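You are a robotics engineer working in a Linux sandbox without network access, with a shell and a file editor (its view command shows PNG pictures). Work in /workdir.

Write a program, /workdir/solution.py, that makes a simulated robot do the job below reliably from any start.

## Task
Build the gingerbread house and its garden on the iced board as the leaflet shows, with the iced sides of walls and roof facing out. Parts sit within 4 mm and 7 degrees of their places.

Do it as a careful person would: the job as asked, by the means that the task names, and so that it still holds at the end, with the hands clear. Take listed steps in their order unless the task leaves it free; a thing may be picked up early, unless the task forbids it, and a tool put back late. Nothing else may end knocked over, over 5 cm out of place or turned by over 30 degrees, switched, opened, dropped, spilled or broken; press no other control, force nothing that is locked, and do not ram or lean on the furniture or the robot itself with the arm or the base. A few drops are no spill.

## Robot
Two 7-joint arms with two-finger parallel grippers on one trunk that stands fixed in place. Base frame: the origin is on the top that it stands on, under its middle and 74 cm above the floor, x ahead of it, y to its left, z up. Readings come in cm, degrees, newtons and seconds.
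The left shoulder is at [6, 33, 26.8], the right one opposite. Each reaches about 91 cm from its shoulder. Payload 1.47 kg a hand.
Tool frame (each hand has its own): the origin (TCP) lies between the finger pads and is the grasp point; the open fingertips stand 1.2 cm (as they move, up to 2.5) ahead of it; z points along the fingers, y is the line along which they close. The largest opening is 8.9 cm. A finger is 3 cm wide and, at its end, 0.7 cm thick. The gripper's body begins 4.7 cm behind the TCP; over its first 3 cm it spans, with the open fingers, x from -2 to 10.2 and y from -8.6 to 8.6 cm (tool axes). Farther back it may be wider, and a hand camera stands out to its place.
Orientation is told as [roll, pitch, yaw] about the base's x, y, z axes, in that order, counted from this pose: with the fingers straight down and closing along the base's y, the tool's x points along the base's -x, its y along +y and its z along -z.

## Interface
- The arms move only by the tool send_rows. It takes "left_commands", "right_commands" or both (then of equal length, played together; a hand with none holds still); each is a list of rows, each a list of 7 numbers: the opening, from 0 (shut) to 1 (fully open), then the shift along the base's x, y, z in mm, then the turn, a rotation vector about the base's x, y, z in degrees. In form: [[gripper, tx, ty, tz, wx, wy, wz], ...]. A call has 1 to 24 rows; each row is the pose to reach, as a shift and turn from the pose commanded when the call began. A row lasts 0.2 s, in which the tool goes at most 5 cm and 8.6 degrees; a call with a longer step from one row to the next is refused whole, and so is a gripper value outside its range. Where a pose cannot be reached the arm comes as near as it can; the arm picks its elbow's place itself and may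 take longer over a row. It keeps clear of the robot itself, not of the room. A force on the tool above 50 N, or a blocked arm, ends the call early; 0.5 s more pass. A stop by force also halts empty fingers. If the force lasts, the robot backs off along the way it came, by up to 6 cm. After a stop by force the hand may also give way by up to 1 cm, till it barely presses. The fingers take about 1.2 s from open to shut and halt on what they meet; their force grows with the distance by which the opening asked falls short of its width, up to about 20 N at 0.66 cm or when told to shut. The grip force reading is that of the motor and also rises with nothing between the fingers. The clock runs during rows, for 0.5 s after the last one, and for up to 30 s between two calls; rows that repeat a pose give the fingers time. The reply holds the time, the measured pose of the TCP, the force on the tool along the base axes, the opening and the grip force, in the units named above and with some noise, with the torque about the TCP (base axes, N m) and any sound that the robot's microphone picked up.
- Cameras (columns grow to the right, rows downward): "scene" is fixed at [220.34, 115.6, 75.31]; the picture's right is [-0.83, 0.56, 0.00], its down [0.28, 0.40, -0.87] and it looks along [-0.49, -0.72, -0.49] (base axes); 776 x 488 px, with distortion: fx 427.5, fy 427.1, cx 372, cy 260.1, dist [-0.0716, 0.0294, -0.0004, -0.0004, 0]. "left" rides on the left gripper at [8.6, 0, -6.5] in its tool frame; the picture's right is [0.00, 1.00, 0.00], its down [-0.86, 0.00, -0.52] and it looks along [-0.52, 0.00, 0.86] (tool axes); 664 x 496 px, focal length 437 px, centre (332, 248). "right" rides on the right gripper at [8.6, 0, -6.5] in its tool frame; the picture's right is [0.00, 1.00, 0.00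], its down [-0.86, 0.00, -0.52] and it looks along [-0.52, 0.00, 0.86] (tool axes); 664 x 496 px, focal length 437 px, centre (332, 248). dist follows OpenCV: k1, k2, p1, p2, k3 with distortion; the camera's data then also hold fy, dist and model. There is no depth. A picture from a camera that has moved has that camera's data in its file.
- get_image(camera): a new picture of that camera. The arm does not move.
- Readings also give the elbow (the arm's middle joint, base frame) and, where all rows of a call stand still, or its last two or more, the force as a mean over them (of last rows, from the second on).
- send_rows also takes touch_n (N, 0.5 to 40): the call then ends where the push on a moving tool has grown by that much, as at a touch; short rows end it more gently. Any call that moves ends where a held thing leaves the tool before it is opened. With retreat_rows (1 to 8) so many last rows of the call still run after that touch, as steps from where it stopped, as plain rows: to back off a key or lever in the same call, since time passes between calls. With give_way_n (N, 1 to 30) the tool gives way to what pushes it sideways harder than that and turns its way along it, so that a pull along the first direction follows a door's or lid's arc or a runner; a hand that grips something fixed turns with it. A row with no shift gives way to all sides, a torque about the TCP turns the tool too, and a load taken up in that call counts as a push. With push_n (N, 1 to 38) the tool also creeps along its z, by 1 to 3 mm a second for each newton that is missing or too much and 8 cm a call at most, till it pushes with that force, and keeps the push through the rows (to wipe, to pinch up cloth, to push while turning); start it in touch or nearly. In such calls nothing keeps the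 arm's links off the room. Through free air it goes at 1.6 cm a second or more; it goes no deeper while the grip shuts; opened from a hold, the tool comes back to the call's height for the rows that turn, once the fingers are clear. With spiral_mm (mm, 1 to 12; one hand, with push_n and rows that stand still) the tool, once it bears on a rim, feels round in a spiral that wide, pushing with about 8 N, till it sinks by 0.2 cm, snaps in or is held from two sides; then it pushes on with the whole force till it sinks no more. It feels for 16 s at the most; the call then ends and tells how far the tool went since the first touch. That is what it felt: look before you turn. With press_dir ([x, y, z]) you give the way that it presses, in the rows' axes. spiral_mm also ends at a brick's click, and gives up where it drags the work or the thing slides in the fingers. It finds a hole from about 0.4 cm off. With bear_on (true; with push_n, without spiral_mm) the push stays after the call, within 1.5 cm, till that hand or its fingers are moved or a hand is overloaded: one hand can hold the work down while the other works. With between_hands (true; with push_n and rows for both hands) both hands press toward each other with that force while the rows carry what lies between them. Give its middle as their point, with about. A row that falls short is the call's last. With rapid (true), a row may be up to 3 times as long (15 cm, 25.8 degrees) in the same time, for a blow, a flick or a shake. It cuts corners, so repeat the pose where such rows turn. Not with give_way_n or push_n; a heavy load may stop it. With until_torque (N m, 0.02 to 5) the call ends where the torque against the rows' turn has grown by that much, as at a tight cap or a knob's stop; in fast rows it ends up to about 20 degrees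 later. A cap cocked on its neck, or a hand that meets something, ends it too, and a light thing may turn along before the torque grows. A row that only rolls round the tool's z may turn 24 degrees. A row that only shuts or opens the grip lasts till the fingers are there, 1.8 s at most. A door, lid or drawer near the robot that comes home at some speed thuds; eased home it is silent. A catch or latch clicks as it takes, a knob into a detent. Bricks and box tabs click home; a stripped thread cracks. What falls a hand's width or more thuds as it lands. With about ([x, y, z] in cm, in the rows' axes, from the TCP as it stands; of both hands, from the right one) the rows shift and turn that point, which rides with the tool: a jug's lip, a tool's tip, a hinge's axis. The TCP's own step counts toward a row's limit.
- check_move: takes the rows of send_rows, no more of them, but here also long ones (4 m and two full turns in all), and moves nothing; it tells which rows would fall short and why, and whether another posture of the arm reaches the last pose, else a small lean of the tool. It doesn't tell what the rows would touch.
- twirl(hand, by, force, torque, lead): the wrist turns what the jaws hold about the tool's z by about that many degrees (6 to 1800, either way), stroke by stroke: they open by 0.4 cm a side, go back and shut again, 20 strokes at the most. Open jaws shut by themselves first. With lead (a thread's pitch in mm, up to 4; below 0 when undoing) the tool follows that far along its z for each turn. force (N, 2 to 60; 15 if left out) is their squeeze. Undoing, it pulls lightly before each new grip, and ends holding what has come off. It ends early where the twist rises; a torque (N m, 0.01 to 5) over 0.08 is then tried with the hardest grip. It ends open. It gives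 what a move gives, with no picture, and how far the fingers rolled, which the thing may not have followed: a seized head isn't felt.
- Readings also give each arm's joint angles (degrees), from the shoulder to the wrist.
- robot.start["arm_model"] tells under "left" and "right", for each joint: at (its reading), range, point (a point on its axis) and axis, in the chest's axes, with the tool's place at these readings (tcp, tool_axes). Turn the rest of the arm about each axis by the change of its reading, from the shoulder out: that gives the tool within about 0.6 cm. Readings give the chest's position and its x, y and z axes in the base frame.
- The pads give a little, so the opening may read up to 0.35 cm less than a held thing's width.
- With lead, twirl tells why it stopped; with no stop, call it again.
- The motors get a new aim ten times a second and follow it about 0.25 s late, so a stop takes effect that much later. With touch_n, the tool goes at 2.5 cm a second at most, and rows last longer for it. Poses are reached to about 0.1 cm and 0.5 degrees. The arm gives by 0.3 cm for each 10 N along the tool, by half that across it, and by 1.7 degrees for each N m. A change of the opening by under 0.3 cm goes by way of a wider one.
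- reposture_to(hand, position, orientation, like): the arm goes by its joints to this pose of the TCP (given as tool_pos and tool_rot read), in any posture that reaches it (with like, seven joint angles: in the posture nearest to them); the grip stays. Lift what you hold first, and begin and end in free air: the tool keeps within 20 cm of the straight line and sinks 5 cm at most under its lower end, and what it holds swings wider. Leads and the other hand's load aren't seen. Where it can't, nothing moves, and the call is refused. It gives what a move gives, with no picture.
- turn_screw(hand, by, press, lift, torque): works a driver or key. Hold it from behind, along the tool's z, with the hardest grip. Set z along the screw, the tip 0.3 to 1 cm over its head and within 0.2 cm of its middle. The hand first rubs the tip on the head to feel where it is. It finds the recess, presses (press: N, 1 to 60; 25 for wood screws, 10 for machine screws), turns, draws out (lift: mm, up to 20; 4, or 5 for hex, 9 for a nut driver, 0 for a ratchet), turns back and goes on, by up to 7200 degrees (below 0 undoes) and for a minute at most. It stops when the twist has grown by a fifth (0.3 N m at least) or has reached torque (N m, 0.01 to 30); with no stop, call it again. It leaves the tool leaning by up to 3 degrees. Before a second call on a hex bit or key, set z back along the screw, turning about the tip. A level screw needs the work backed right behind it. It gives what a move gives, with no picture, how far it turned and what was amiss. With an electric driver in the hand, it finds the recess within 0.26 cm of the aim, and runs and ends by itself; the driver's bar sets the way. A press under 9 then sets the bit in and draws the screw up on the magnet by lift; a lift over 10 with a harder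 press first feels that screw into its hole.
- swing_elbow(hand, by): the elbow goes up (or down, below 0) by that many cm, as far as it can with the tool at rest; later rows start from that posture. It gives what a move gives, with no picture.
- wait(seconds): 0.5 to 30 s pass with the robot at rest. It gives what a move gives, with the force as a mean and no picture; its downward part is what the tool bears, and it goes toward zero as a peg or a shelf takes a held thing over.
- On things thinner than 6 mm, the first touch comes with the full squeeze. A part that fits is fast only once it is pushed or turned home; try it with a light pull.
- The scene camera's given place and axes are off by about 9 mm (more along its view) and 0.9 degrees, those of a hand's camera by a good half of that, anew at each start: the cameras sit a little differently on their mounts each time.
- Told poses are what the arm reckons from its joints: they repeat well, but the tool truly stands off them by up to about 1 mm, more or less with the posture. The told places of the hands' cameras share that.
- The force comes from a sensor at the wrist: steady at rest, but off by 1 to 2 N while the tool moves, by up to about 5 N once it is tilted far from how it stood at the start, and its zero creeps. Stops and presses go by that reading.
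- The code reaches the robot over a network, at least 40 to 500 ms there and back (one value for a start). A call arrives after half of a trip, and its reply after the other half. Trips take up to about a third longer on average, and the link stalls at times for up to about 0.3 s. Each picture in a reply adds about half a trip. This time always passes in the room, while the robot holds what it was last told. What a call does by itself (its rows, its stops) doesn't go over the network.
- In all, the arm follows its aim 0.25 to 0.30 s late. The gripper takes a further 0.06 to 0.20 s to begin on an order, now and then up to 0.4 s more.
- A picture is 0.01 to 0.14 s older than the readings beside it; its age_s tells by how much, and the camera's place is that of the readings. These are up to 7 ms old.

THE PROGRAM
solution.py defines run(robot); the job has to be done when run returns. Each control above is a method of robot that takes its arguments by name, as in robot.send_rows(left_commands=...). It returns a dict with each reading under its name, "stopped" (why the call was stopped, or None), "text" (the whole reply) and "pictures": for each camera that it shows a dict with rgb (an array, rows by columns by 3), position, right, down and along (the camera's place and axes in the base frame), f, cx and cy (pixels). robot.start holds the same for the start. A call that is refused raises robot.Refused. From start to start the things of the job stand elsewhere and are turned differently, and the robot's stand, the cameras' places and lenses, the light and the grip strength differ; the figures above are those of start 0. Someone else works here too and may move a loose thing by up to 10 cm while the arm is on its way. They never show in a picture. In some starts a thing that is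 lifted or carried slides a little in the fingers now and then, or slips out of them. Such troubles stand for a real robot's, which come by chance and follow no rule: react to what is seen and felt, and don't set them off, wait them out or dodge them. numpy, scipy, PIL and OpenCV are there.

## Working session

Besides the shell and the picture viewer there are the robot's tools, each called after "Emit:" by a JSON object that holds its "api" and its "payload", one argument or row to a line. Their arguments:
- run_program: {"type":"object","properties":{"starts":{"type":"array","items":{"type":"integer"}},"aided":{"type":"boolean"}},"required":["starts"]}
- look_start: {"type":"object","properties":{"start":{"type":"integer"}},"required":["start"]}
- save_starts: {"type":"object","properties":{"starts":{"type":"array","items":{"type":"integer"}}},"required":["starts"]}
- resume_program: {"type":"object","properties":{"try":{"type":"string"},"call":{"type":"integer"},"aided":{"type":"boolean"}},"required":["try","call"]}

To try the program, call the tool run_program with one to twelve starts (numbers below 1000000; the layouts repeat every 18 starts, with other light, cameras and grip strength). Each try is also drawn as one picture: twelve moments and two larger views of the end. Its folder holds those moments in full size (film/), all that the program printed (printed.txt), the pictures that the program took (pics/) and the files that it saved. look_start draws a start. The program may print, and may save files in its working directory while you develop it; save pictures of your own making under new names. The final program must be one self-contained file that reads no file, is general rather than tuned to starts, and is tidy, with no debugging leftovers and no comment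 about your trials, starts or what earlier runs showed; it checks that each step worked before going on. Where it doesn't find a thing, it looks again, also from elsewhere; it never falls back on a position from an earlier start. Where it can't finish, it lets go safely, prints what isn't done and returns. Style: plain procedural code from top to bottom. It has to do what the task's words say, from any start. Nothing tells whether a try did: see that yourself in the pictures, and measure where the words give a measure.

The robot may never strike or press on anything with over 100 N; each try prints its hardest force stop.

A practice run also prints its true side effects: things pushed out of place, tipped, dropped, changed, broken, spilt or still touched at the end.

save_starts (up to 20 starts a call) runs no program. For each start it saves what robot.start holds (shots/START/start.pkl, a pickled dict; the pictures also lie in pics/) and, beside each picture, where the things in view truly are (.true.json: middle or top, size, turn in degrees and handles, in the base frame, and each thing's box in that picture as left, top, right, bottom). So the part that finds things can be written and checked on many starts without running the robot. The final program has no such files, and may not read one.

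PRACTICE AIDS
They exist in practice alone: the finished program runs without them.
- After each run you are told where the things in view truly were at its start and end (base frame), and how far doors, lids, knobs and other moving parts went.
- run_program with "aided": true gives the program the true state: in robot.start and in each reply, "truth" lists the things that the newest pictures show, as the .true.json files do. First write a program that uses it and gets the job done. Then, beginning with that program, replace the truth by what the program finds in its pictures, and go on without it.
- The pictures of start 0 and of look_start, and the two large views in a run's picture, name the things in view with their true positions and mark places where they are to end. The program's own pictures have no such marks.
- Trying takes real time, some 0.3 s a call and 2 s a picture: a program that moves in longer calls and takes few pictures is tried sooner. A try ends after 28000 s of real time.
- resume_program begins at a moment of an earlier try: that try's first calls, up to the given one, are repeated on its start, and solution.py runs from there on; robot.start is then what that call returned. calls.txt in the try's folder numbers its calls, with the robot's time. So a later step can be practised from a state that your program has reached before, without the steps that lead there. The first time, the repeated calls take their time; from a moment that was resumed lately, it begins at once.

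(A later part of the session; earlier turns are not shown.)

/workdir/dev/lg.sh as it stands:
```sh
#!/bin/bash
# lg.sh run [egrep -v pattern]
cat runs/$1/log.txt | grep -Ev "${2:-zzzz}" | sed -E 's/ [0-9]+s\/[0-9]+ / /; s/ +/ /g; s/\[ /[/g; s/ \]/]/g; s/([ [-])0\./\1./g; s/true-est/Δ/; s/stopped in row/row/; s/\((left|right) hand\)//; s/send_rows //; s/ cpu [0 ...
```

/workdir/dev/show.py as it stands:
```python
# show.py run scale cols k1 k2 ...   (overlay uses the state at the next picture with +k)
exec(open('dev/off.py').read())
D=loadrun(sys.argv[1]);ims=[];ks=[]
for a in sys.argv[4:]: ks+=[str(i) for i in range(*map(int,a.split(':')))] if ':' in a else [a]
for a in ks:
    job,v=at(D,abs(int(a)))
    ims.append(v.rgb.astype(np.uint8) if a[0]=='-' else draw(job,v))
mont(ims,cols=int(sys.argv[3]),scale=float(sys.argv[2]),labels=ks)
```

```bash
cd /workdir && ls runs | tail -14; for s in 2 11 14; do echo "=== $s"; dev/lg.sh 024_start$s "fit fit_deck|settle|line_up" | awk '/FILL right candy cane/{f=1;next} f{print}' | grep -Ev "hold \[|fit seen_at|push_home True|put True|grip True|take True" | head -50; done
```

```text
023_start7
023_start8
024_start0
024_start10
024_start11
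024_start14
024_start15
024_start16
024_start17
024_start2
024_start3
024_start6
024_start7
024_start8
=== 2
[730 p172] next_move ===== gumdrop 1 gumdrop 1 left w 1.80 .00 1.20 2.17 gap 3.20 3.20 hover 2.20
[733 p173] fit still_there orange gumdrop [173] 38/39 [-.01 -.04 -. . . -.] Δ [-.01 -.12 .08] y85 t0
[737 p174] agree reach_round orange gumdrop [174] 0/44
[737 p174] reach_round False Δ [-5.21 -1.02 .08] y94 t0
[739 p174] take False .10 Δ [-5.21 -1.02 .08] y94 t0
[747 p178] pin_down orange gumdrop False [52.48 23.68 2.87] [-. .32 .95] Δ [-3.98 -1.68 .43] y94 t0
[753 p181] pin_down orange gumdrop True [48.51 22.11 2.76] [-.01 . -1.] Δ [-.01 -.11 .54] y94 t0
[753 p181] find_again orange gumdrop True Δ [-.01 -.11 .54] y94 t0
[753 p181] next_move ===== gumdrop 1 gumdrop 1 left w 1.80 .00 1.20 2.13 gap 3.20 3.20 hover 2.20
[756 p182] fit still_there orange gumdrop [182] 39/39 [. .01 -. . . -.] Δ [-6.28 -12.96 .04] y94 t0
[760 p183] agree reach_round orange gumdrop [183] 40/44
[777 p185] stop left [53.08 -12.21 4.52] [-.4 .8 1.3] 1.80 7.60 row 16 
[785 p189] sits_right True Δ [-4.57 34.24 1.27] y94 t0
[785 p189] FILL gumdrop 1 True
[785 p189] next_move ===== gumdrop 2 gumdrop 2 left w 1.80 .00 1.20 1.99 gap 3.20 2.30 hover 2.20
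[788 p190] fit still_there purple gumdrop [190] 39/39 [. -.03 -. -. . -.] Δ [-4.73 4.93 .05] y94 t0
[792 p191] agree reach_round purple gumdrop [191] 44/44
[813 p193] stop left [53.0 -8.62 4.48] [-.1 .8 1.1] 1.69 3.30 row 17 
[821 p197] sits_right True Δ [-4.45 30.61 1.29] y94 t0
[821 p197] FILL gumdrop 2 True
[821 p197] next_move ===== gumdrop 3 gumdrop 3 left w 1.80 .00 1.20 2.12 gap 3.20 2.30 hover 2.20
[824 p198] fit still_there purple gumdrop [198] 39/39 [.03 .01 -. . -. .] Δ [-5.75 -7.03 .06] y94 t0
[828 p199] agree reach_round purple gumdrop [199] 44/44
[845 p201] stop left [52.73 -5.03 5.5] [-.4 .7 1.1] 1.69 2.90 row 6 
[845 p201] push_home False [.04 -.03 1.04]
[858 p203] stop left [52.71 -4.95 4.5] [-.5 1.0 1.5] 1.69 2.40 row 17 
[866 p207] sits_right True Δ [-4.33 27.04 1.28] y94 t0
[866 p207] FILL gumdrop 3 True
[866 p207] next_move ===== gumdrop 4 NONE
[870 p209] pin_down orange gumdrop True [48.52 22.09 2.84] [.01 . -1.] Δ [-.02 -.09 .46] y94 t0
[870 p209] find_again orange gumdrop True Δ [-.02 -.09 .46] y94 t0
[870 p209] next_move ===== gumdrop 4 NONE
[870 p209] FILL gumdrop 4 False
[875 p211] agree inspect back gable [210 211] 9/9
[875 p211] agree inspect front gable [210 211] 21/39
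[875 p211] agree inspect wall [210 211] 0/0
[875 p211] agree inspect roof [210 211] 42/57
[875 p211] agree inspect roof [210 211] 66/74
[875 p211] agree inspect door [210 211] 18/19
[875 p211] agree inspect tree foot [210 211] 30/40
[875 p211] agree inspect tree foot [210 211] 70/77
[875 p211] agree inspect tree tip [210 211] 38/52
[875 p211] agree inspect tree tip [210 211] 71/94
[875 p211] agree inspect purple gumdrop [210 211] 13/13
[875 p211] agree inspect purple gumdrop [210 211] 18/19
[875 p211] agree inspect orange gumdrop [210 211] 13/13
[875 p211] agree inspect chimney [210 211] 0/3
[875 p211] agree inspect cane [210 211] 89/122
[875 p211] agree inspect cane [210 211] 67/125
[875 p211] inspect
=== 11
[788 p183] next_move ===== gumdrop 1 gumdrop 1 left w 1.80 .00 1.20 1.81 gap 3.20 3.20 hover 2.20
[792 p184] fit still_there orange gumdrop [184] 39/39 [-.04 .02 . . . -.] Δ [.11 -.03 .09] y90 t0
[796 p185] agree reach_round orange gumdrop [185] 38/43
[810 p187] stop left [42.98 -5.31 4.52] [.3 -1.0 .1] 1.79 3.40 row 17 
[818 p191] sits_right True Δ [.05 .02 .04] y-3 t0
[818 p191] FILL gumdrop 1 True
[818 p191] next_move ===== gumdrop 2 gumdrop 2 left w 1.80 .00 1.20 2.10 gap 3.20 2.30 hover 2.20
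[823 p192] fit still_there purple gumdrop [192] 39/39 [.04 -.04 -. . -. -.] Δ [-10.55 -27.43 -1.13] y-3 t0
[827 p193] agree reach_round purple gumdrop [193] 0/43
[827 p193] reach_round False Δ [-10.55 -27.43 -1.13] y-3 t0
[829 p193] take False .10 Δ [-10.55 -27.43 -1.13] y-3 t0
[837 p197] pin_down purple gumdrop False [53.12 22.14 1.45] [-. . 1.] Δ [-10.12 -27.54 .65] y-3 t0
[843 p200] pin_down purple gumdrop True [53. 29.98 2.74] [-. -. -1.] Δ [-10. -35.38 -.64] y-3 t0
[843 p200] find_again purple gumdrop True Δ [-10. -35.38 -.64] y-3 t0
[843 p200] next_move ===== gumdrop 2 gumdrop 2 left w 1.80 .00 1.20 2.01 gap 3.20 2.30 hover 2.20
[846 p201] fit still_there purple gumdrop [201] 39/39 [.02 .05 -. . -. .] Δ [-10.5 -39.46 -1.18] y-3 t0
[850 p202] agree reach_round purple gumdrop [202] 43/43
[864 p204] stop left [46.47 -5.6 4.6] [.7 -1.1 -.1] 1.77 3.50 row 16 
[872 p208] sits_right True Δ [-3.51 .21 .03] y-3 t0
[872 p208] FILL gumdrop 2 True
[872 p208] next_move ===== gumdrop 3 NONE
[877 p210] pin_down purple gumdrop True [53. 29.98 2.76] [-.01 .01 -1.] Δ [-10. -35.38 -.66] y-3 t0
[877 p210] find_again purple gumdrop True Δ [-10. -35.38 -.66] y-3 t0
[877 p210] next_move ===== gumdrop 3 NONE
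[877 p210] FILL gumdrop 3 False
[877 p210] next_move ===== gumdrop 4 gumdrop 4 left w 1.80 .00 1.20 2.05 gap 3.20 3.20 hover 2.20
[880 p211] fit still_there orange gumdrop [211] 39/39 [-.03 . -. . . -.] Δ [-10.43 -45.43 -1.13] y-3 t0
[884 p212] agree reach_round orange gumdrop [212] 36/43
[901 p214] stop left [53.76 -6.1 5.42] [1.0 -1.2 -.1] 1.79 3.70 row 8 
[901 p214] push_home False [.06 -.02 .97]
[908 p216] stop left [53.7 -6.08 4.45] [.4 -1.2 .3] 1.79 3.90 row 16 
[916 p220] sits_right True Δ [-10.72 .64 .05] y-3 t0
[916 p220] FILL gumdrop 4 True
[920 p222] agree inspect back gable [221 222] 6/8
[920 p222] agree inspect front gable [221 222] 36/40
[920 p222] agree inspect wall [221 222] 0/0
[920 p222] agree inspect roof [221 222] 34/51
[920 p222] agree inspect roof [221 222] 49/52
[920 p222] agree inspect door [221 222] 18/19
[920 p222] agree inspect tree foot [221 222] 40/47
[920 p222] agree inspect tree foot [221 222] 61/70
[920 p222] agree inspect tree tip [221 222] 45/59
[920 p222] agree inspect tree tip [221 222] 64/81
[920 p222] agree inspect orange gumdrop [221 222] 11/11
[920 p222] agree inspect purple gumdrop [221 222] 22/22
[920 p222] agree inspect chimney [221 222] 6/6
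[920 p222] agree inspect cane [221 222] 99/120
[920 p222] agree inspect cane [221 222] 63/112
[920 p222] inspect
[924 p224] agree inspect back gable [223 224] 7/9
=== 14
[813 p195] next_move ===== gumdrop 1 gumdrop 1 right w 1.80 .00 1.20 2.20 gap 3.20 3.20 hover 2.20
[816 p196] fit still_there orange gumdrop [196] 37/38 [-.02 .01 -. -. -. .] Δ [.09 -.09 .14] y90 t0
[820 p197] agree reach_round orange gumdrop [197] 36/43
[828 p197] holding False 1.56 .10
[830 p197] holding False 1.56 .00
[830 p197] put False Δ [. -.18 2.4] y91 t0
[831 p197] stop reposture_to right [53.34 13.05 11.57] [-.1 .2 -.4] 1.56 .00 stopped : the held thing left the tool 
[831 p197] posture off right 98.26
[831 p197] travel FAILED right [44. 44. .2 72. .1 63.7 13.7] [39.01 -54.26 -40.01 116.55 -33.11 107.15 92.]
[836 p199] pin_down orange gumdrop True [53.37 12.97 3.25] [. -. 1.] Δ [.03 -.07 .05] y91 t0
[836 p199] find_again orange gumdrop True Δ [.03 -.07 .05] y91 t0
[836 p199] next_move ===== gumdrop 1 gumdrop 1 right w 1.80 .00 1.20 2.19 gap 3.20 3.20 hover 2.20
[840 p200] fit still_there orange gumdrop [200] 37/38 [-.01 .06 -. -. . .] Δ [.04 -.13 .05] y91 t0
[844 p201] agree reach_round orange gumdrop [201] 32/43
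[858 p203] stop right [56.72 -19.24 4.54] [-.3 .5 .7] 1.72 3.10 row 17 
[866 p207] sits_right True Δ [.02 -.05 .14] y75 t0
[866 p207] FILL gumdrop 1 True
[866 p207] next_move ===== gumdrop 2 gumdrop 2 right w 1.80 .00 1.20 1.80 gap 3.20 2.30 hover 2.20
[869 p208] fit still_there purple gumdrop [208] 38/38 [-.02 -.01 -. -. . -.] Δ [.06 -.07 .14] y90 t0
[873 p209] agree reach_round purple gumdrop [209] 42/43
[891 p211] stop right [56.65 -15.62 4.47] [.1 .4 1.0] 1.72 2.80 row 17 
[899 p215] sits_right True Δ [.1 -3.68 .12] y75 t0
[899 p215] FILL gumdrop 2 True
[899 p215] next_move ===== gumdrop 3 gumdrop 3 left w 1.80 .00 1.20 2.53 gap 3.20 2.30 hover 2.20
[903 p216] fit still_there purple gumdrop [216] 38/38 [-.02 .04 -. . . .] Δ [3.31 -38.35 -1.13] y75 t0
[907 p217] agree reach_round purple gumdrop [217] 0/43
[907 p217] reach_round False Δ [3.31 -38.35 -1.13] y75 t0
[909 p217] take False .10 Δ [3.31 -38.35 -1.13] y75 t0
[917 p221] pin_down purple gumdrop False [53.4 19.18 1.45] [-. . 1.] Δ [3.3 -38.48 .65] y75 t0
[923 p224] pin_down purple gumdrop True [55.32 13.68 2.75] [-. -. -1.] Δ [1.38 -32.98 -.65] y75 t0
[923 p224] find_again purple gumdrop True Δ [1.38 -32.98 -.65] y75 t0
[923 p224] next_move ===== gumdrop 3 NONE
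[927 p226] pin_down purple gumdrop True [55.3 13.68 2.67] [-. . -1.] Δ [1.4 -32.98 -.57] y75 t0
[927 p226] find_again purple gumdrop True Δ [1.4 -32.98 -.57] y75 t0
[927 p226] next_move ===== gumdrop 3 NONE
[927 p226] FILL gumdrop 3 False
[927 p226] next_move ===== gumdrop 4 gumdrop 4 left w 1.80 .00 1.20 2.14 gap 3.20 3.20 hover 2.20
[930 p227] fit still_there orange gumdrop [227] 38/38 [-.04 .01 . . . -.] Δ [3.33 -44.34 -1.12] y75 t0
[934 p228] agree reach_round orange gumdrop [228] 39/43
[941 p228] stop reposture_to left [56.39 -8.51 9.62] [.0 -.5 -.4] 1.52 .10 stopped : the held thing left the tool 
[943 p228] holding False 1.52 .10
[945 p228] holding False 1.52 .10
[945 p228] put False Δ [.29 -10.84 1.2] y75 t0
[950 p230] pin_down orange gumdrop False [56.36 -8.64 .9] [-. 1. -.] Δ [.34 -10.66 1.2] y75 t0
[957 p233] pin_down orange gumdrop True [57.57 17.88 2.7] [-. 1. -.] Δ [-.87 -37.18 -.6] y75 t0
[957 p233] find_again orange gumdrop True Δ [-.87 -37.18 -.6] y75 t0
[957 p233] next_move ===== gumdrop 4 NONE
[961 p235] pin_down orange gumdrop True [57.56 17.9 2.68] [-.4 -.92 -.07] Δ [-.86 -37.2 -.58] y75 t0
[961 p235] find_again orange gumdrop True Δ [-.86 -37.2 -.58] y75 t0
[961 p235] next_move ===== gumdrop 4 NONE
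```

```bash
cd /workdir && grep -l "left the tool" runs/*/log.txt; grep -h "left the tool" runs/02*/log.txt | cut -c1-200; for s in 8; do echo "=== $s"; dev/lg.sh 024_start$s "fit fit_deck|settle|line_up|inspect" | grep -Ev "hold \[|fit seen_at|push_home True|put True|grip True|take True|stop " | head -120; done
```

```text
runs/008_start1/log.txt
runs/009_start1/log.txt
runs/013_start1/log.txt
runs/013_start4/log.txt
runs/016_start12/log.txt
runs/018_start9/log.txt
runs/024_start14/log.txt
runs/024_start15/log.txt
runs/024_start8/log.txt
[720 1301s/2871 p169]     stop reposture_to left [43.12, -2.72, 13.87] [-0.2, -0.1, 0.1] 0.53 0.20 stopped (left hand): the held thing left the tool 
[831 1538s/3293 p197]     stop reposture_to right [53.34, 13.05, 11.57] [-0.1, 0.2, -0.4] 1.56 0.00 stopped (right hand): the held thing left the tool 
[941 1752s/3649 p228]     stop reposture_to left [56.39, -8.51, 9.62] [0.0, -0.5, -0.4] 1.52 0.10 stopped (left hand): the held thing left the tool 
[1083 2184s/4389 p275]     stop reposture_to left [45.63, 44.31, 10.55] [-0.8, 1.7, 0.1] 0.47 0.10 stopped (left hand): the held thing left the tool 
[608 1141s/2592 p127]     stop reposture_to left [32.83, 14.56, 11.68] [-1.2, 0.8, 0.1] 1.56 0.00 stopped (left hand): the held thing left the tool 
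=== 8
[10 p3] locate .41 [30.8 -21.2] 132.00
[26 p10] locate .44 [30.8 -21.2] 132.00
[26 p10] locate .41 [40. -5.2] 136.00
[26 p10] locate .72 [62.8 -27.6] 124.00
[26 p10] locate .72 [21.6 16.4] 136.00
[33 p13] calibrate left True [.38 .34 .6 -.38 .18 -.21] Δ [.04 -.06 .01] y135 t0
[41 p16] calibrate right True [.2 -.3 -.36 . .09 .5] Δ [.02 -.05 .02] y135 t0
[41 p16] fit survey house rack [0 1 2 3 4 5 6 7 8 9 10] 1003/1137 [.09 -.39 .01 -.01 . .39] 
[41 p16] fit survey garden rack [0 1 2 3 4 5 6 7 8 9 10] 3086/3370 [.24 -.17 .02 . . -.89] 
[49 p18] pin_down chimney True [4.53 10.13 2.07] [. . 1.] Δ [.07 -.03 .03] y-136 t0
[56 p20] pin_down cane True [26.62 31.17 .51] [-. 1. -.] Δ [.08 .03 -.01] y-126 t90
[60 p22] pin_down cane True [36.28 19.56 .8] [.45 .89 -.08] Δ [.02 .04 -.3] y-147 t90
[60 p22] next_move ===== gable with the window gable with the window right w .70 .00 .00 .83 gap 2.10 2.10 hover 2.20
[64 p23] agree still_there back gable [23] 270/271
[93 p29] sits_right True Δ [-.03 .04 .01] y-45 t0
[93 p29] FILL gable with the window True
[93 p29] next_move ===== left wall left wall right w .70 .00 .00 1.51 gap 2.10 2.10 hover 9.20
[96 p30] agree still_there wall [30] 93/94
[119 p36] sits_right True Δ [-.02 -.04 .02] y45 t0
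[119 p36] FILL left wall True
[119 p36] next_move ===== right wall right wall right w .70 .00 .00 .82 gap 2.10 2.10 hover 9.20
[122 p37] agree still_there wall [37] 91/94
[150 p43] sits_right True Δ [. .05 .02] y-135 t0
[150 p43] FILL right wall True
[150 p43] next_move ===== gable with the doorway gable with the doorway right w .70 .00 .00 .81 gap 2.10 2.10 hover 8.20
[153 p44] agree still_there front gable [44] 272/273
[181 p50] sits_right True Δ [.02 -.05 .02] y135 t0
[181 p50] FILL gable with the doorway True
[181 p50] next_move ===== door door right w .70 1.50 1.50 2.39 gap 2.10 2.10 hover 11.20
[184 p51] agree still_there door [51] 50/50
[210 p57] sits_right True Δ [-. -.05 .01] y-135 t0
[210 p57] FILL door True
[210 p57] next_move ===== left roof left roof right w .70 .00 .20 1.20 gap 2.10 2.10 hover 2.20
[213 p58] agree still_there roof [58] 138/139
[237 p64] sits_right True Δ [.1 -.04 -.02] y45 t50
[237 p64] FILL left roof True
[237 p64] next_move ===== right roof right roof right w .70 .50 4.10 4.42 gap 2.10 1.20 hover 2.20
[241 p65] agree still_there roof [65] 122/122
[269 p71] sits_right True Δ [.01 .25 -.01] y-135 t50
[269 p71] FILL right roof True
[269 p71] next_move ===== chimney chimney right w 2.56 .50 .50 1.24 gap 3.96 3.96 hover 2.20
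[270 p71] REFUSED reposture_to it found no way there; nothing moved
[271 p71] travel FAILED right [55.9 19. 27.3 115.9 5.7 63.1 36.] [66.34 17.89 18.64 116.37 8.25 62.14 36.]
[271 p71] take False .10 Δ [.07 -.03 .03] y-136 t0
[271 p71] next_move ===== chimney chimney right w 2.56 .50 .50 1.24 gap 3.96 3.96 hover 2.20
[272 p71] REFUSED reposture_to it found no way there; nothing moved
[273 p71] travel FAILED right [55.9 19. 27.4 116. 5.8 63. 36.] [66.34 17.89 18.64 116.37 8.25 62.14 36.]
[273 p71] take False .00 Δ [.07 -.03 .03] y-136 t0
[273 p71] next_move ===== chimney chimney right w 2.56 .50 .50 1.24 gap 3.96 3.96 hover 2.20
[274 p71] REFUSED reposture_to it found no way there; nothing moved
[275 p71] travel FAILED right [55.9 19. 27.4 116. 5.8 63. 36.] [66.34 17.89 18.64 116.37 8.25 62.14 36.]
[275 p71] take False .10 Δ [.07 -.03 .03] y-136 t0
[275 p71] next_move ===== chimney chimney right w 2.56 .50 .50 1.24 gap 3.96 3.96 hover 2.20
[276 p71] REFUSED reposture_to it found no way there; nothing moved
[277 p71] travel FAILED right [55.9 19. 27.4 116. 5.8 63. 36.] [66.34 17.89 18.64 116.37 8.25 62.14 36.]
[277 p71] take False .10 Δ [.07 -.03 .03] y-136 t0
[277 p71] next_move ===== chimney chimney right w 2.56 .50 .50 1.24 gap 3.96 3.96 hover 2.20
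[278 p71] REFUSED reposture_to it found no way there; nothing moved
[279 p71] travel FAILED right [55.9 19. 27.4 116. 5.8 63. 36.] [66.34 17.89 18.64 116.37 8.25 62.14 36.]
[279 p71] take False .00 Δ [.07 -.03 .03] y-136 t0
[279 p71] next_move ===== chimney chimney right w 2.56 .50 .50 1.24 gap 3.96 3.96 hover 2.20
[280 p71] REFUSED reposture_to it found no way there; nothing moved
[281 p71] travel FAILED right [55.9 19. 27.4 116. 5.8 63. 36.] [66.34 17.89 18.64 116.37 8.25 62.14 36.]
[281 p71] take False .10 Δ [.07 -.03 .03] y-136 t0
[281 p71] next_move ===== chimney chimney right w 2.56 .50 .50 1.24 gap 3.96 3.96 hover 2.20
[282 p71] REFUSED reposture_to it found no way there; nothing moved
[283 p71] travel FAILED right [55.9 19. 27.4 116. 5.8 63. 36.] [66.34 17.89 18.64 116.37 8.25 62.14 36.]
[283 p71] take False .00 Δ [.07 -.03 .03] y-136 t0
[283 p71] next_move ===== chimney chimney right w 2.56 .50 .50 1.24 gap 3.96 3.96 hover 2.20
[284 p71] REFUSED reposture_to it found no way there; nothing moved
[285 p71] travel FAILED right [55.9 19. 27.4 116. 5.8 63. 36.] [66.34 17.89 18.64 116.37 8.25 62.14 36.]
[285 p71] take False .10 Δ [.07 -.03 .03] y-136 t0
[285 p71] next_move ===== chimney chimney right w 2.56 .50 .50 1.24 gap 3.96 3.96 hover 2.20
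[286 p71] REFUSED reposture_to it found no way there; nothing moved
[287 p71] travel FAILED right [55.9 19. 27.4 116. 5.8 63. 36.] [66.34 17.89 18.64 116.37 8.25 62.14 36.]
[287 p71] take False .00 Δ [.07 -.03 .03] y-136 t0
[287 p71] next_move ===== chimney chimney right w 2.56 .50 .50 1.24 gap 3.96 3.96 hover 2.20
[288 p71] REFUSED reposture_to it found no way there; nothing moved
[289 p71] travel FAILED right [55.9 19. 27.4 116. 5.8 63. 36.] [66.34 17.89 18.64 116.37 8.25 62.14 36.]
[289 p71] take False .10 Δ [.07 -.03 .03] y-136 t0
[289 p71] FILL chimney False
[289 p71] next_move ===== left tree foot left tree foot left w .60 .00 .00 .94 gap 2.00 2.00 hover 2.20
[293 p72] agree still_there tree foot [72] 130/133
[324 p78] sits_right True Δ [.12 .02 .01] y136 t0
[324 p78] FILL left tree foot True
[324 p78] next_move ===== right tree foot right tree foot right w .60 .00 .00 .86 gap 2.00 2.00 hover 2.20
[328 p79] agree still_there tree foot [79] 160/160
[364 p85] sits_right True Δ [.05 .04 .02] y135 t0
[364 p85] FILL right tree foot True
[364 p85] next_move ===== left tree tip left tree tip right w .60 .00 1.46 2.51 gap 2.00 2.00 hover 5.75
[367 p86] agree still_there tree tip [86] 125/125
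[383 p86] posture off right 53.62
[408 p92] sits_right True Δ [.01 -. .06] y46 t0
[408 p92] FILL left tree tip True
[408 p92] next_move ===== right tree tip right tree tip right w .60 .00 1.46 2.29 gap 2.00 2.00 hover 5.75
[411 p93] agree still_there tree tip [93] 125/125
[446 p99] sits_right True Δ [-.03 .03 .05] y45 t0
[446 p99] FILL right tree tip True
[446 p99] next_move ===== left candy cane garden rack0 right w 8.10 2.50 4.76 7.13 gap 8.88 8.88 hover 1
[449 p100] fit still_there cane [100] 124/131 [-.01 -.01 -. . -. -.03] Δ [.08 .04 -.01] y-126 t90
[453 p101] agree reach_round cane [101] 82/147
[460 p101] REFUSED reposture_to it found no way there; nothing moved
[462 p101] travel FAILED right [88.1 29.1 -12.5 99.8 4.7 46.4 88.6] [73.84 26.83 6.93 108.12 -4.34 45.26 116.]
[462 p101] put False Δ [.1 .13 .01] y154 t84
[462 p101] next_move ===== None house rack0 right w 8.10 .00 1.43 2.43 gap None 8.88 hover 1
[478 p107] next_move ===== left candy cane garden rack1.2 right w .96 .60 2.14 3.76 gap 1.46 2.36 hover 2.20
[481 p108] fit still_there cane [108] 72/102 [.08 -.05 -. -. . -.41] Δ [.14 .06 .06] y169 t90
[485 p109] agree reach_round cane [109] 48/81
[500 p111] push_home False [-.03 -.03 1.05]
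[516 p117] next_move ===== left candy cane left candy cane right w .96 .00 .00 1.51 gap 2.36 2.36 hover 2.20
[517 p117] REFUSED reposture_to it found no way there; nothing moved
[518 p117] travel FAILED right [56.6 14.4 26.7 117.3 1. 55.4 -160.] [34.94 16.87 54.59 118.69 -17.28 52.58 -156.]
[518 p117] take False .00 Δ [-.22 -.16 .03] y-112 t5
[518 p117] next_move ===== left candy cane left candy cane right w .96 .00 .00 1.51 gap 2.36 2.36 hover 2.20
[519 p117] REFUSED reposture_to it found no way there; nothing moved
[520 p117] travel FAILED right [56.6 14.5 26.7 117.3 1. 55.4 -160.] [34.94 16.87 54.59 118.69 -17.28 52.58 -156.]
[520 p117] take False .00 Δ [-.22 -.16 .03] y-112 t5
[520 p117] next_move ===== left candy cane left candy cane right w .96 .00 .00 1.51 gap 2.36 2.36 hover 2.20
[521 p117] REFUSED reposture_to it found no way there; nothing moved
[522 p117] travel FAILED right [56.6 14.5 26.7 117.3 1. 55.4 -160.] [34.94 16.87 54.59 118.69 -17.28 52.58 -156.]
```

```bash
cd /workdir && dev/lg.sh 024_start8 "fit fit_deck|settle|line_up|inspect" | grep -Ev "hold \[|fit seen_at|push_home True|put True|grip True|take True|row [0-9]" | awk '/FILL left candy/{f=1} f{print}' | sed -E 's/^\[[0-9]+ /[/' | awk '!s[$0]++' | head -70; python3 dev/show.py 024_start8 0.6 3 17,18,100,117,127,128; ls runs/024_start8 runs/024_start8/film
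```

```text
[p117] FILL left candy cane False
[p117] next_move ===== right candy cane right candy cane right w .96 .00 .00 1.60 gap 2.36 2.36 hover 2.20
[p117] REFUSED reposture_to it found no way there; nothing moved
[p117] travel FAILED right [56.6 14.5 26.7 117.3 1. 55.4 -160.] [34.94 16.87 54.59 118.69 -17.28 52.58 -156.]
[p117] take False .20 Δ [-.22 -.16 .03] y-112 t5
[p117] take False .10 Δ [-.22 -.16 .03] y-112 t5
[p117] take False .00 Δ [-.22 -.16 .03] y-112 t5
[p117] FILL right candy cane False
[p117] next_move ===== gumdrop 1 gumdrop 1 right w 1.80 .00 1.20 1.83 gap 3.20 3.20 hover 2.20
[p118] fit still_there orange gumdrop [118] 39/39 [-.03 -.01 -. . . .] Δ [.11 -. .11] y135 t0
[p119] agree reach_round orange gumdrop [119] 37/44
[p125] sits_right True Δ [.08 -.02 .08] y135 t0
[p125] FILL gumdrop 1 True
[p125] next_move ===== gumdrop 2 gumdrop 2 left w 1.80 .00 1.20 2.13 gap 3.20 2.30 hover 2.20
[p126] fit still_there purple gumdrop [126] 38/38 [.01 .03 -. . -. -.] Δ [16.77 -18.68 -1.09] y135 t0
[p127] agree reach_round purple gumdrop [127] 43/43
[p127] holding False 1.56 .10
[p127] holding False 1.56 .00
[p127] put False Δ [16.78 -18.72 1.2] y135 t0
[p127] stop reposture_to left [32.83 14.56 11.68] [-1.2 .8 .1] 1.56 .00 stopped : the held thing left the tool 
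[p127] travel FAILED left [30.8 -17.8 3.8 155.2 1.8 42.6 -72.] [33.16 -22.93 2.45 151.57 8.44 49.07 -70.]
[p129] pin_down purple gumdrop False [32.93 14.87 1.32] [-.01 .74 .67] Δ [16.67 -18.97 .78] y135 t0
[p132] pin_down purple gumdrop True [27.37 20.41 2.7] [-1. . -.] Δ [22.23 -24.51 -.6] y135 t0
[p132] find_again purple gumdrop True Δ [22.23 -24.51 -.6] y135 t0
[p132] next_move ===== gumdrop 2 gumdrop 2 right w 1.80 .00 1.20 2.15 gap 3.20 2.30 hover 2.20
[p133] fit still_there purple gumdrop [133] 39/39 [-.01 .01 -. . . -.] Δ [25.32 -27.12 -1.1] y135 t0
[p134] agree reach_round purple gumdrop [134] 44/44
[p140] sits_right True Δ [2.62 -2.56 .06] y135 t0
[p140] FILL gumdrop 2 True
[p140] next_move ===== gumdrop 3 NONE
[p142] pin_down purple gumdrop True [27.36 20.41 2.7] [-1. . -.] Δ [22.24 -24.51 -.6] y135 t0
[p142] find_again purple gumdrop True Δ [22.24 -24.51 -.6] y135 t0
[p142] next_move ===== gumdrop 3 NONE
[p142] FILL gumdrop 3 False
[p142] next_move ===== gumdrop 4 gumdrop 4 left w 1.80 .00 1.20 5.00 gap 3.20 3.20 hover 2.20
[p143] fit still_there orange gumdrop [143] 38/38 [.04 .04 -. . -. .] Δ [29.49 -31.37 -1.16] y135 t0
[p144] agree reach_round orange gumdrop [144] 0/43
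[p144] reach_round False Δ [29.49 -31.37 -1.16] y135 t0
[p144] take False .10 Δ [29.49 -31.37 -1.16] y135 t0
[p148] pin_down orange gumdrop False [19.97 27.26 2.54] [.41 -.04 .91] Δ [29.63 -31.36 -.44] y135 t0
[p151] pin_down orange gumdrop True [13.42 23.99 3.26] [. . 1.] Δ [36.18 -28.09 -1.16] y135 t0
[p151] find_again orange gumdrop True Δ [36.18 -28.09 -1.16] y135 t0
[p151] next_move ===== gumdrop 4 NONE
[p153] pin_down orange gumdrop True [13.38 24. 3.26] [. . 1.] Δ [36.22 -28.1 -1.16] y135 t0
[p153] find_again orange gumdrop True Δ [36.22 -28.1 -1.16] y135 t0
[p153] next_move ===== gumdrop 4 NONE
[p153] FILL gumdrop 4 False
[p157] END
runs/024_start8:
calls.txt
film
film.png
log.pkl
log.txt
pics
printed.txt
solution.py

runs/024_start8/film:
00_0s.png
01_38s.png
02_89s.png
03_141s.png
04_230s.png
05_318s.png
06_489s.png
07_672s.png
08_877s.png
09_1026s.png
10_1201s.png
11_1412s.pngTraceback (most recent call last):
  File "/workdir/dev/show.py", line 6, in <module>
    job,v=at(D,abs(int(a)))
                   ~~~^^^
ValueError: invalid literal for int() with base 10: '17,18,100,117,127,128'
```

```bash
cd /workdir && dev/lg.sh 024_start15 "fit fit_deck|settle|line_up|inspect" | awk '/FILL left tree tip/{f=1} f{print} /FILL right tree tip/{exit}' | head -60
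```

```text
[740 p171] FILL left tree tip True
[740 p171] next_move ===== right tree tip right tree tip left w .60 .00 1.46 2.54 gap 2.00 2.00 hover 5.75
[743 p172] agree still_there tree tip [172] 118/118
[749 p172] stop left [38.36 34.84 4.55] [.5 .5 .1] .70 22.50 None ['heard: crash']
[755 p172] grip True calls 9 .74 .59 4.90
[756 p172] take True 4.50 Δ [13.23 -36.46 -4.6] y-7 t0
[760 p174] hold [174 173] 0/5 1/60 [-.01 .02 -.1] Δ [-2.38 -19. -8.53] y-7 t0
[767 p174] push_home True [. .04 -.05]
[769 p176] hold [175 176] 0/1 0/16 [-. . -.] Δ [-2.19 -18.94 .17] y-7 t0
[775 p178] put True Δ [-2.11 -18.94 .08] y-7 t0
[775 p178] fit seen_at tree tip [177 178] 20/137 [-.38 .08 -.1 -.1 2.59 .41] Δ [-1.72 -19.03 .17] y-7 t0
[779 p180] fit seen_at tree tip [179 180] 11/83 [-.04 -. -.09 2.05 .35 1.21] Δ [-2.07 -18.94 .16] y-7 t0
[779 p180] pin_down tree tip False [53.58 15.03 3.53] [.16 .04 .99] Δ [-1.98 -18.63 1.47] y-7 t0
[779 p180] sits_right False Δ [-1.98 -18.63 1.47] y-7 t0
[783 p182] pin_down tree tip False [53.78 15.73 3.12] [-. -. 1.] Δ [-2.18 -19.33 1.88] y-7 t0
[805 p192] pin_down tree tip False [38.38 31.24 1.1] [-.9 -.14 -.41] Δ [13.22 -34.84 3.9] y-7 t0
[818 p198] find tree tip LOST
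[818 p198] find_again tree tip False Δ [11.6 -33.6 51.88] y-7 t0
[818 p198] next_move ===== right tree tip NONE
[819 p198] look_at NO VIEW left [40. 30. -46.88]
[819 p198] look_at NO VIEW right [40. 30. -46.88]
[819 p198] pin_down tree tip False [40. 30. -46.88] [. . 1.] Δ [11.6 -33.6 51.88] y-7 t0
[825 p200] posture off right 16.64
[841 p208] pin_down tree tip False [38.22 33.08 3.57] [.2 .27 .94] Δ [13.38 -36.68 1.43] y-7 t0
[854 p214] find tree tip LOST
[854 p214] find_again tree tip False Δ [11.6 -33.6 51.88] y-7 t0
[854 p214] next_move ===== right tree tip NONE
[854 p214] FILL right tree tip False
```

```bash
cd /workdir && python3 dev/show.py 024_start8 0.7 3 17 18 100 117 129 132; grep -h "crash" runs/02*/log.txt | cut -c1-200; for f in runs/02[0-4]*/log.txt; do echo -n "$f: "; grep -E "grip (True|False) calls" $f | awk '$(NF-1)<0.6 && $(NF-1)>0.56 {printf "%s/%s/%s ", $(NF-3), $(NF-2), $NF}'; echo; done
```

```text
[749 1463s/3136 p172]     stop send_rows left [38.36, 34.84, 4.55] [0.5, 0.5, 0.1] 0.70 22.50 None ['heard: crash']
runs/020_start9/log.txt: 
runs/021_start9/log.txt: 
runs/022_start9/log.txt: 
runs/023_start0/log.txt: 
runs/023_start10/log.txt: 
runs/023_start11/log.txt: 
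runs/023_start14/log.txt: 
runs/023_start15/log.txt: 
runs/023_start16/log.txt: 
runs/023_start17/log.txt: 
runs/023_start2/log.txt: 
runs/023_start3/log.txt: 
runs/023_start6/log.txt: 
runs/023_start7/log.txt: 
runs/023_start8/log.txt: 
runs/024_start10/log.txt: 33/0.61/1.70 19/0.61/1.90 15/0.61/1.70 43/0.61/1.40 
runs/024_start11/log.txt: 5/0.60/2.30 11/0.60/2.20 11/0.60/2.10 11/0.60/2.30 
runs/024_start14/log.txt: 23/0.59/2.20 3/0.59/1.90 11/0.59/2.40 11/0.59/2.40 
runs/024_start15/log.txt: 15/0.59/2.50 11/0.59/1.70 11/0.59/2.70 9/0.74/4.90 
runs/024_start16/log.txt: 31/0.59/3.70 3/0.59/2.90 11/0.59/2.50 11/0.59/2.40 
runs/024_start2/log.txt: 21/0.61/2.60 5/0.61/2.20 11/0.61/3.30 17/0.61/2.50 
runs/024_start7/log.txt: 7/0.61/1.50 11/0.61/1.60 9/0.61/2.50 23/0.61/1.70 
runs/024_start8/log.txt: 7/0.60/2.80 11/0.60/2.60 11/0.60/2.70 11/0.60/2.70 
```

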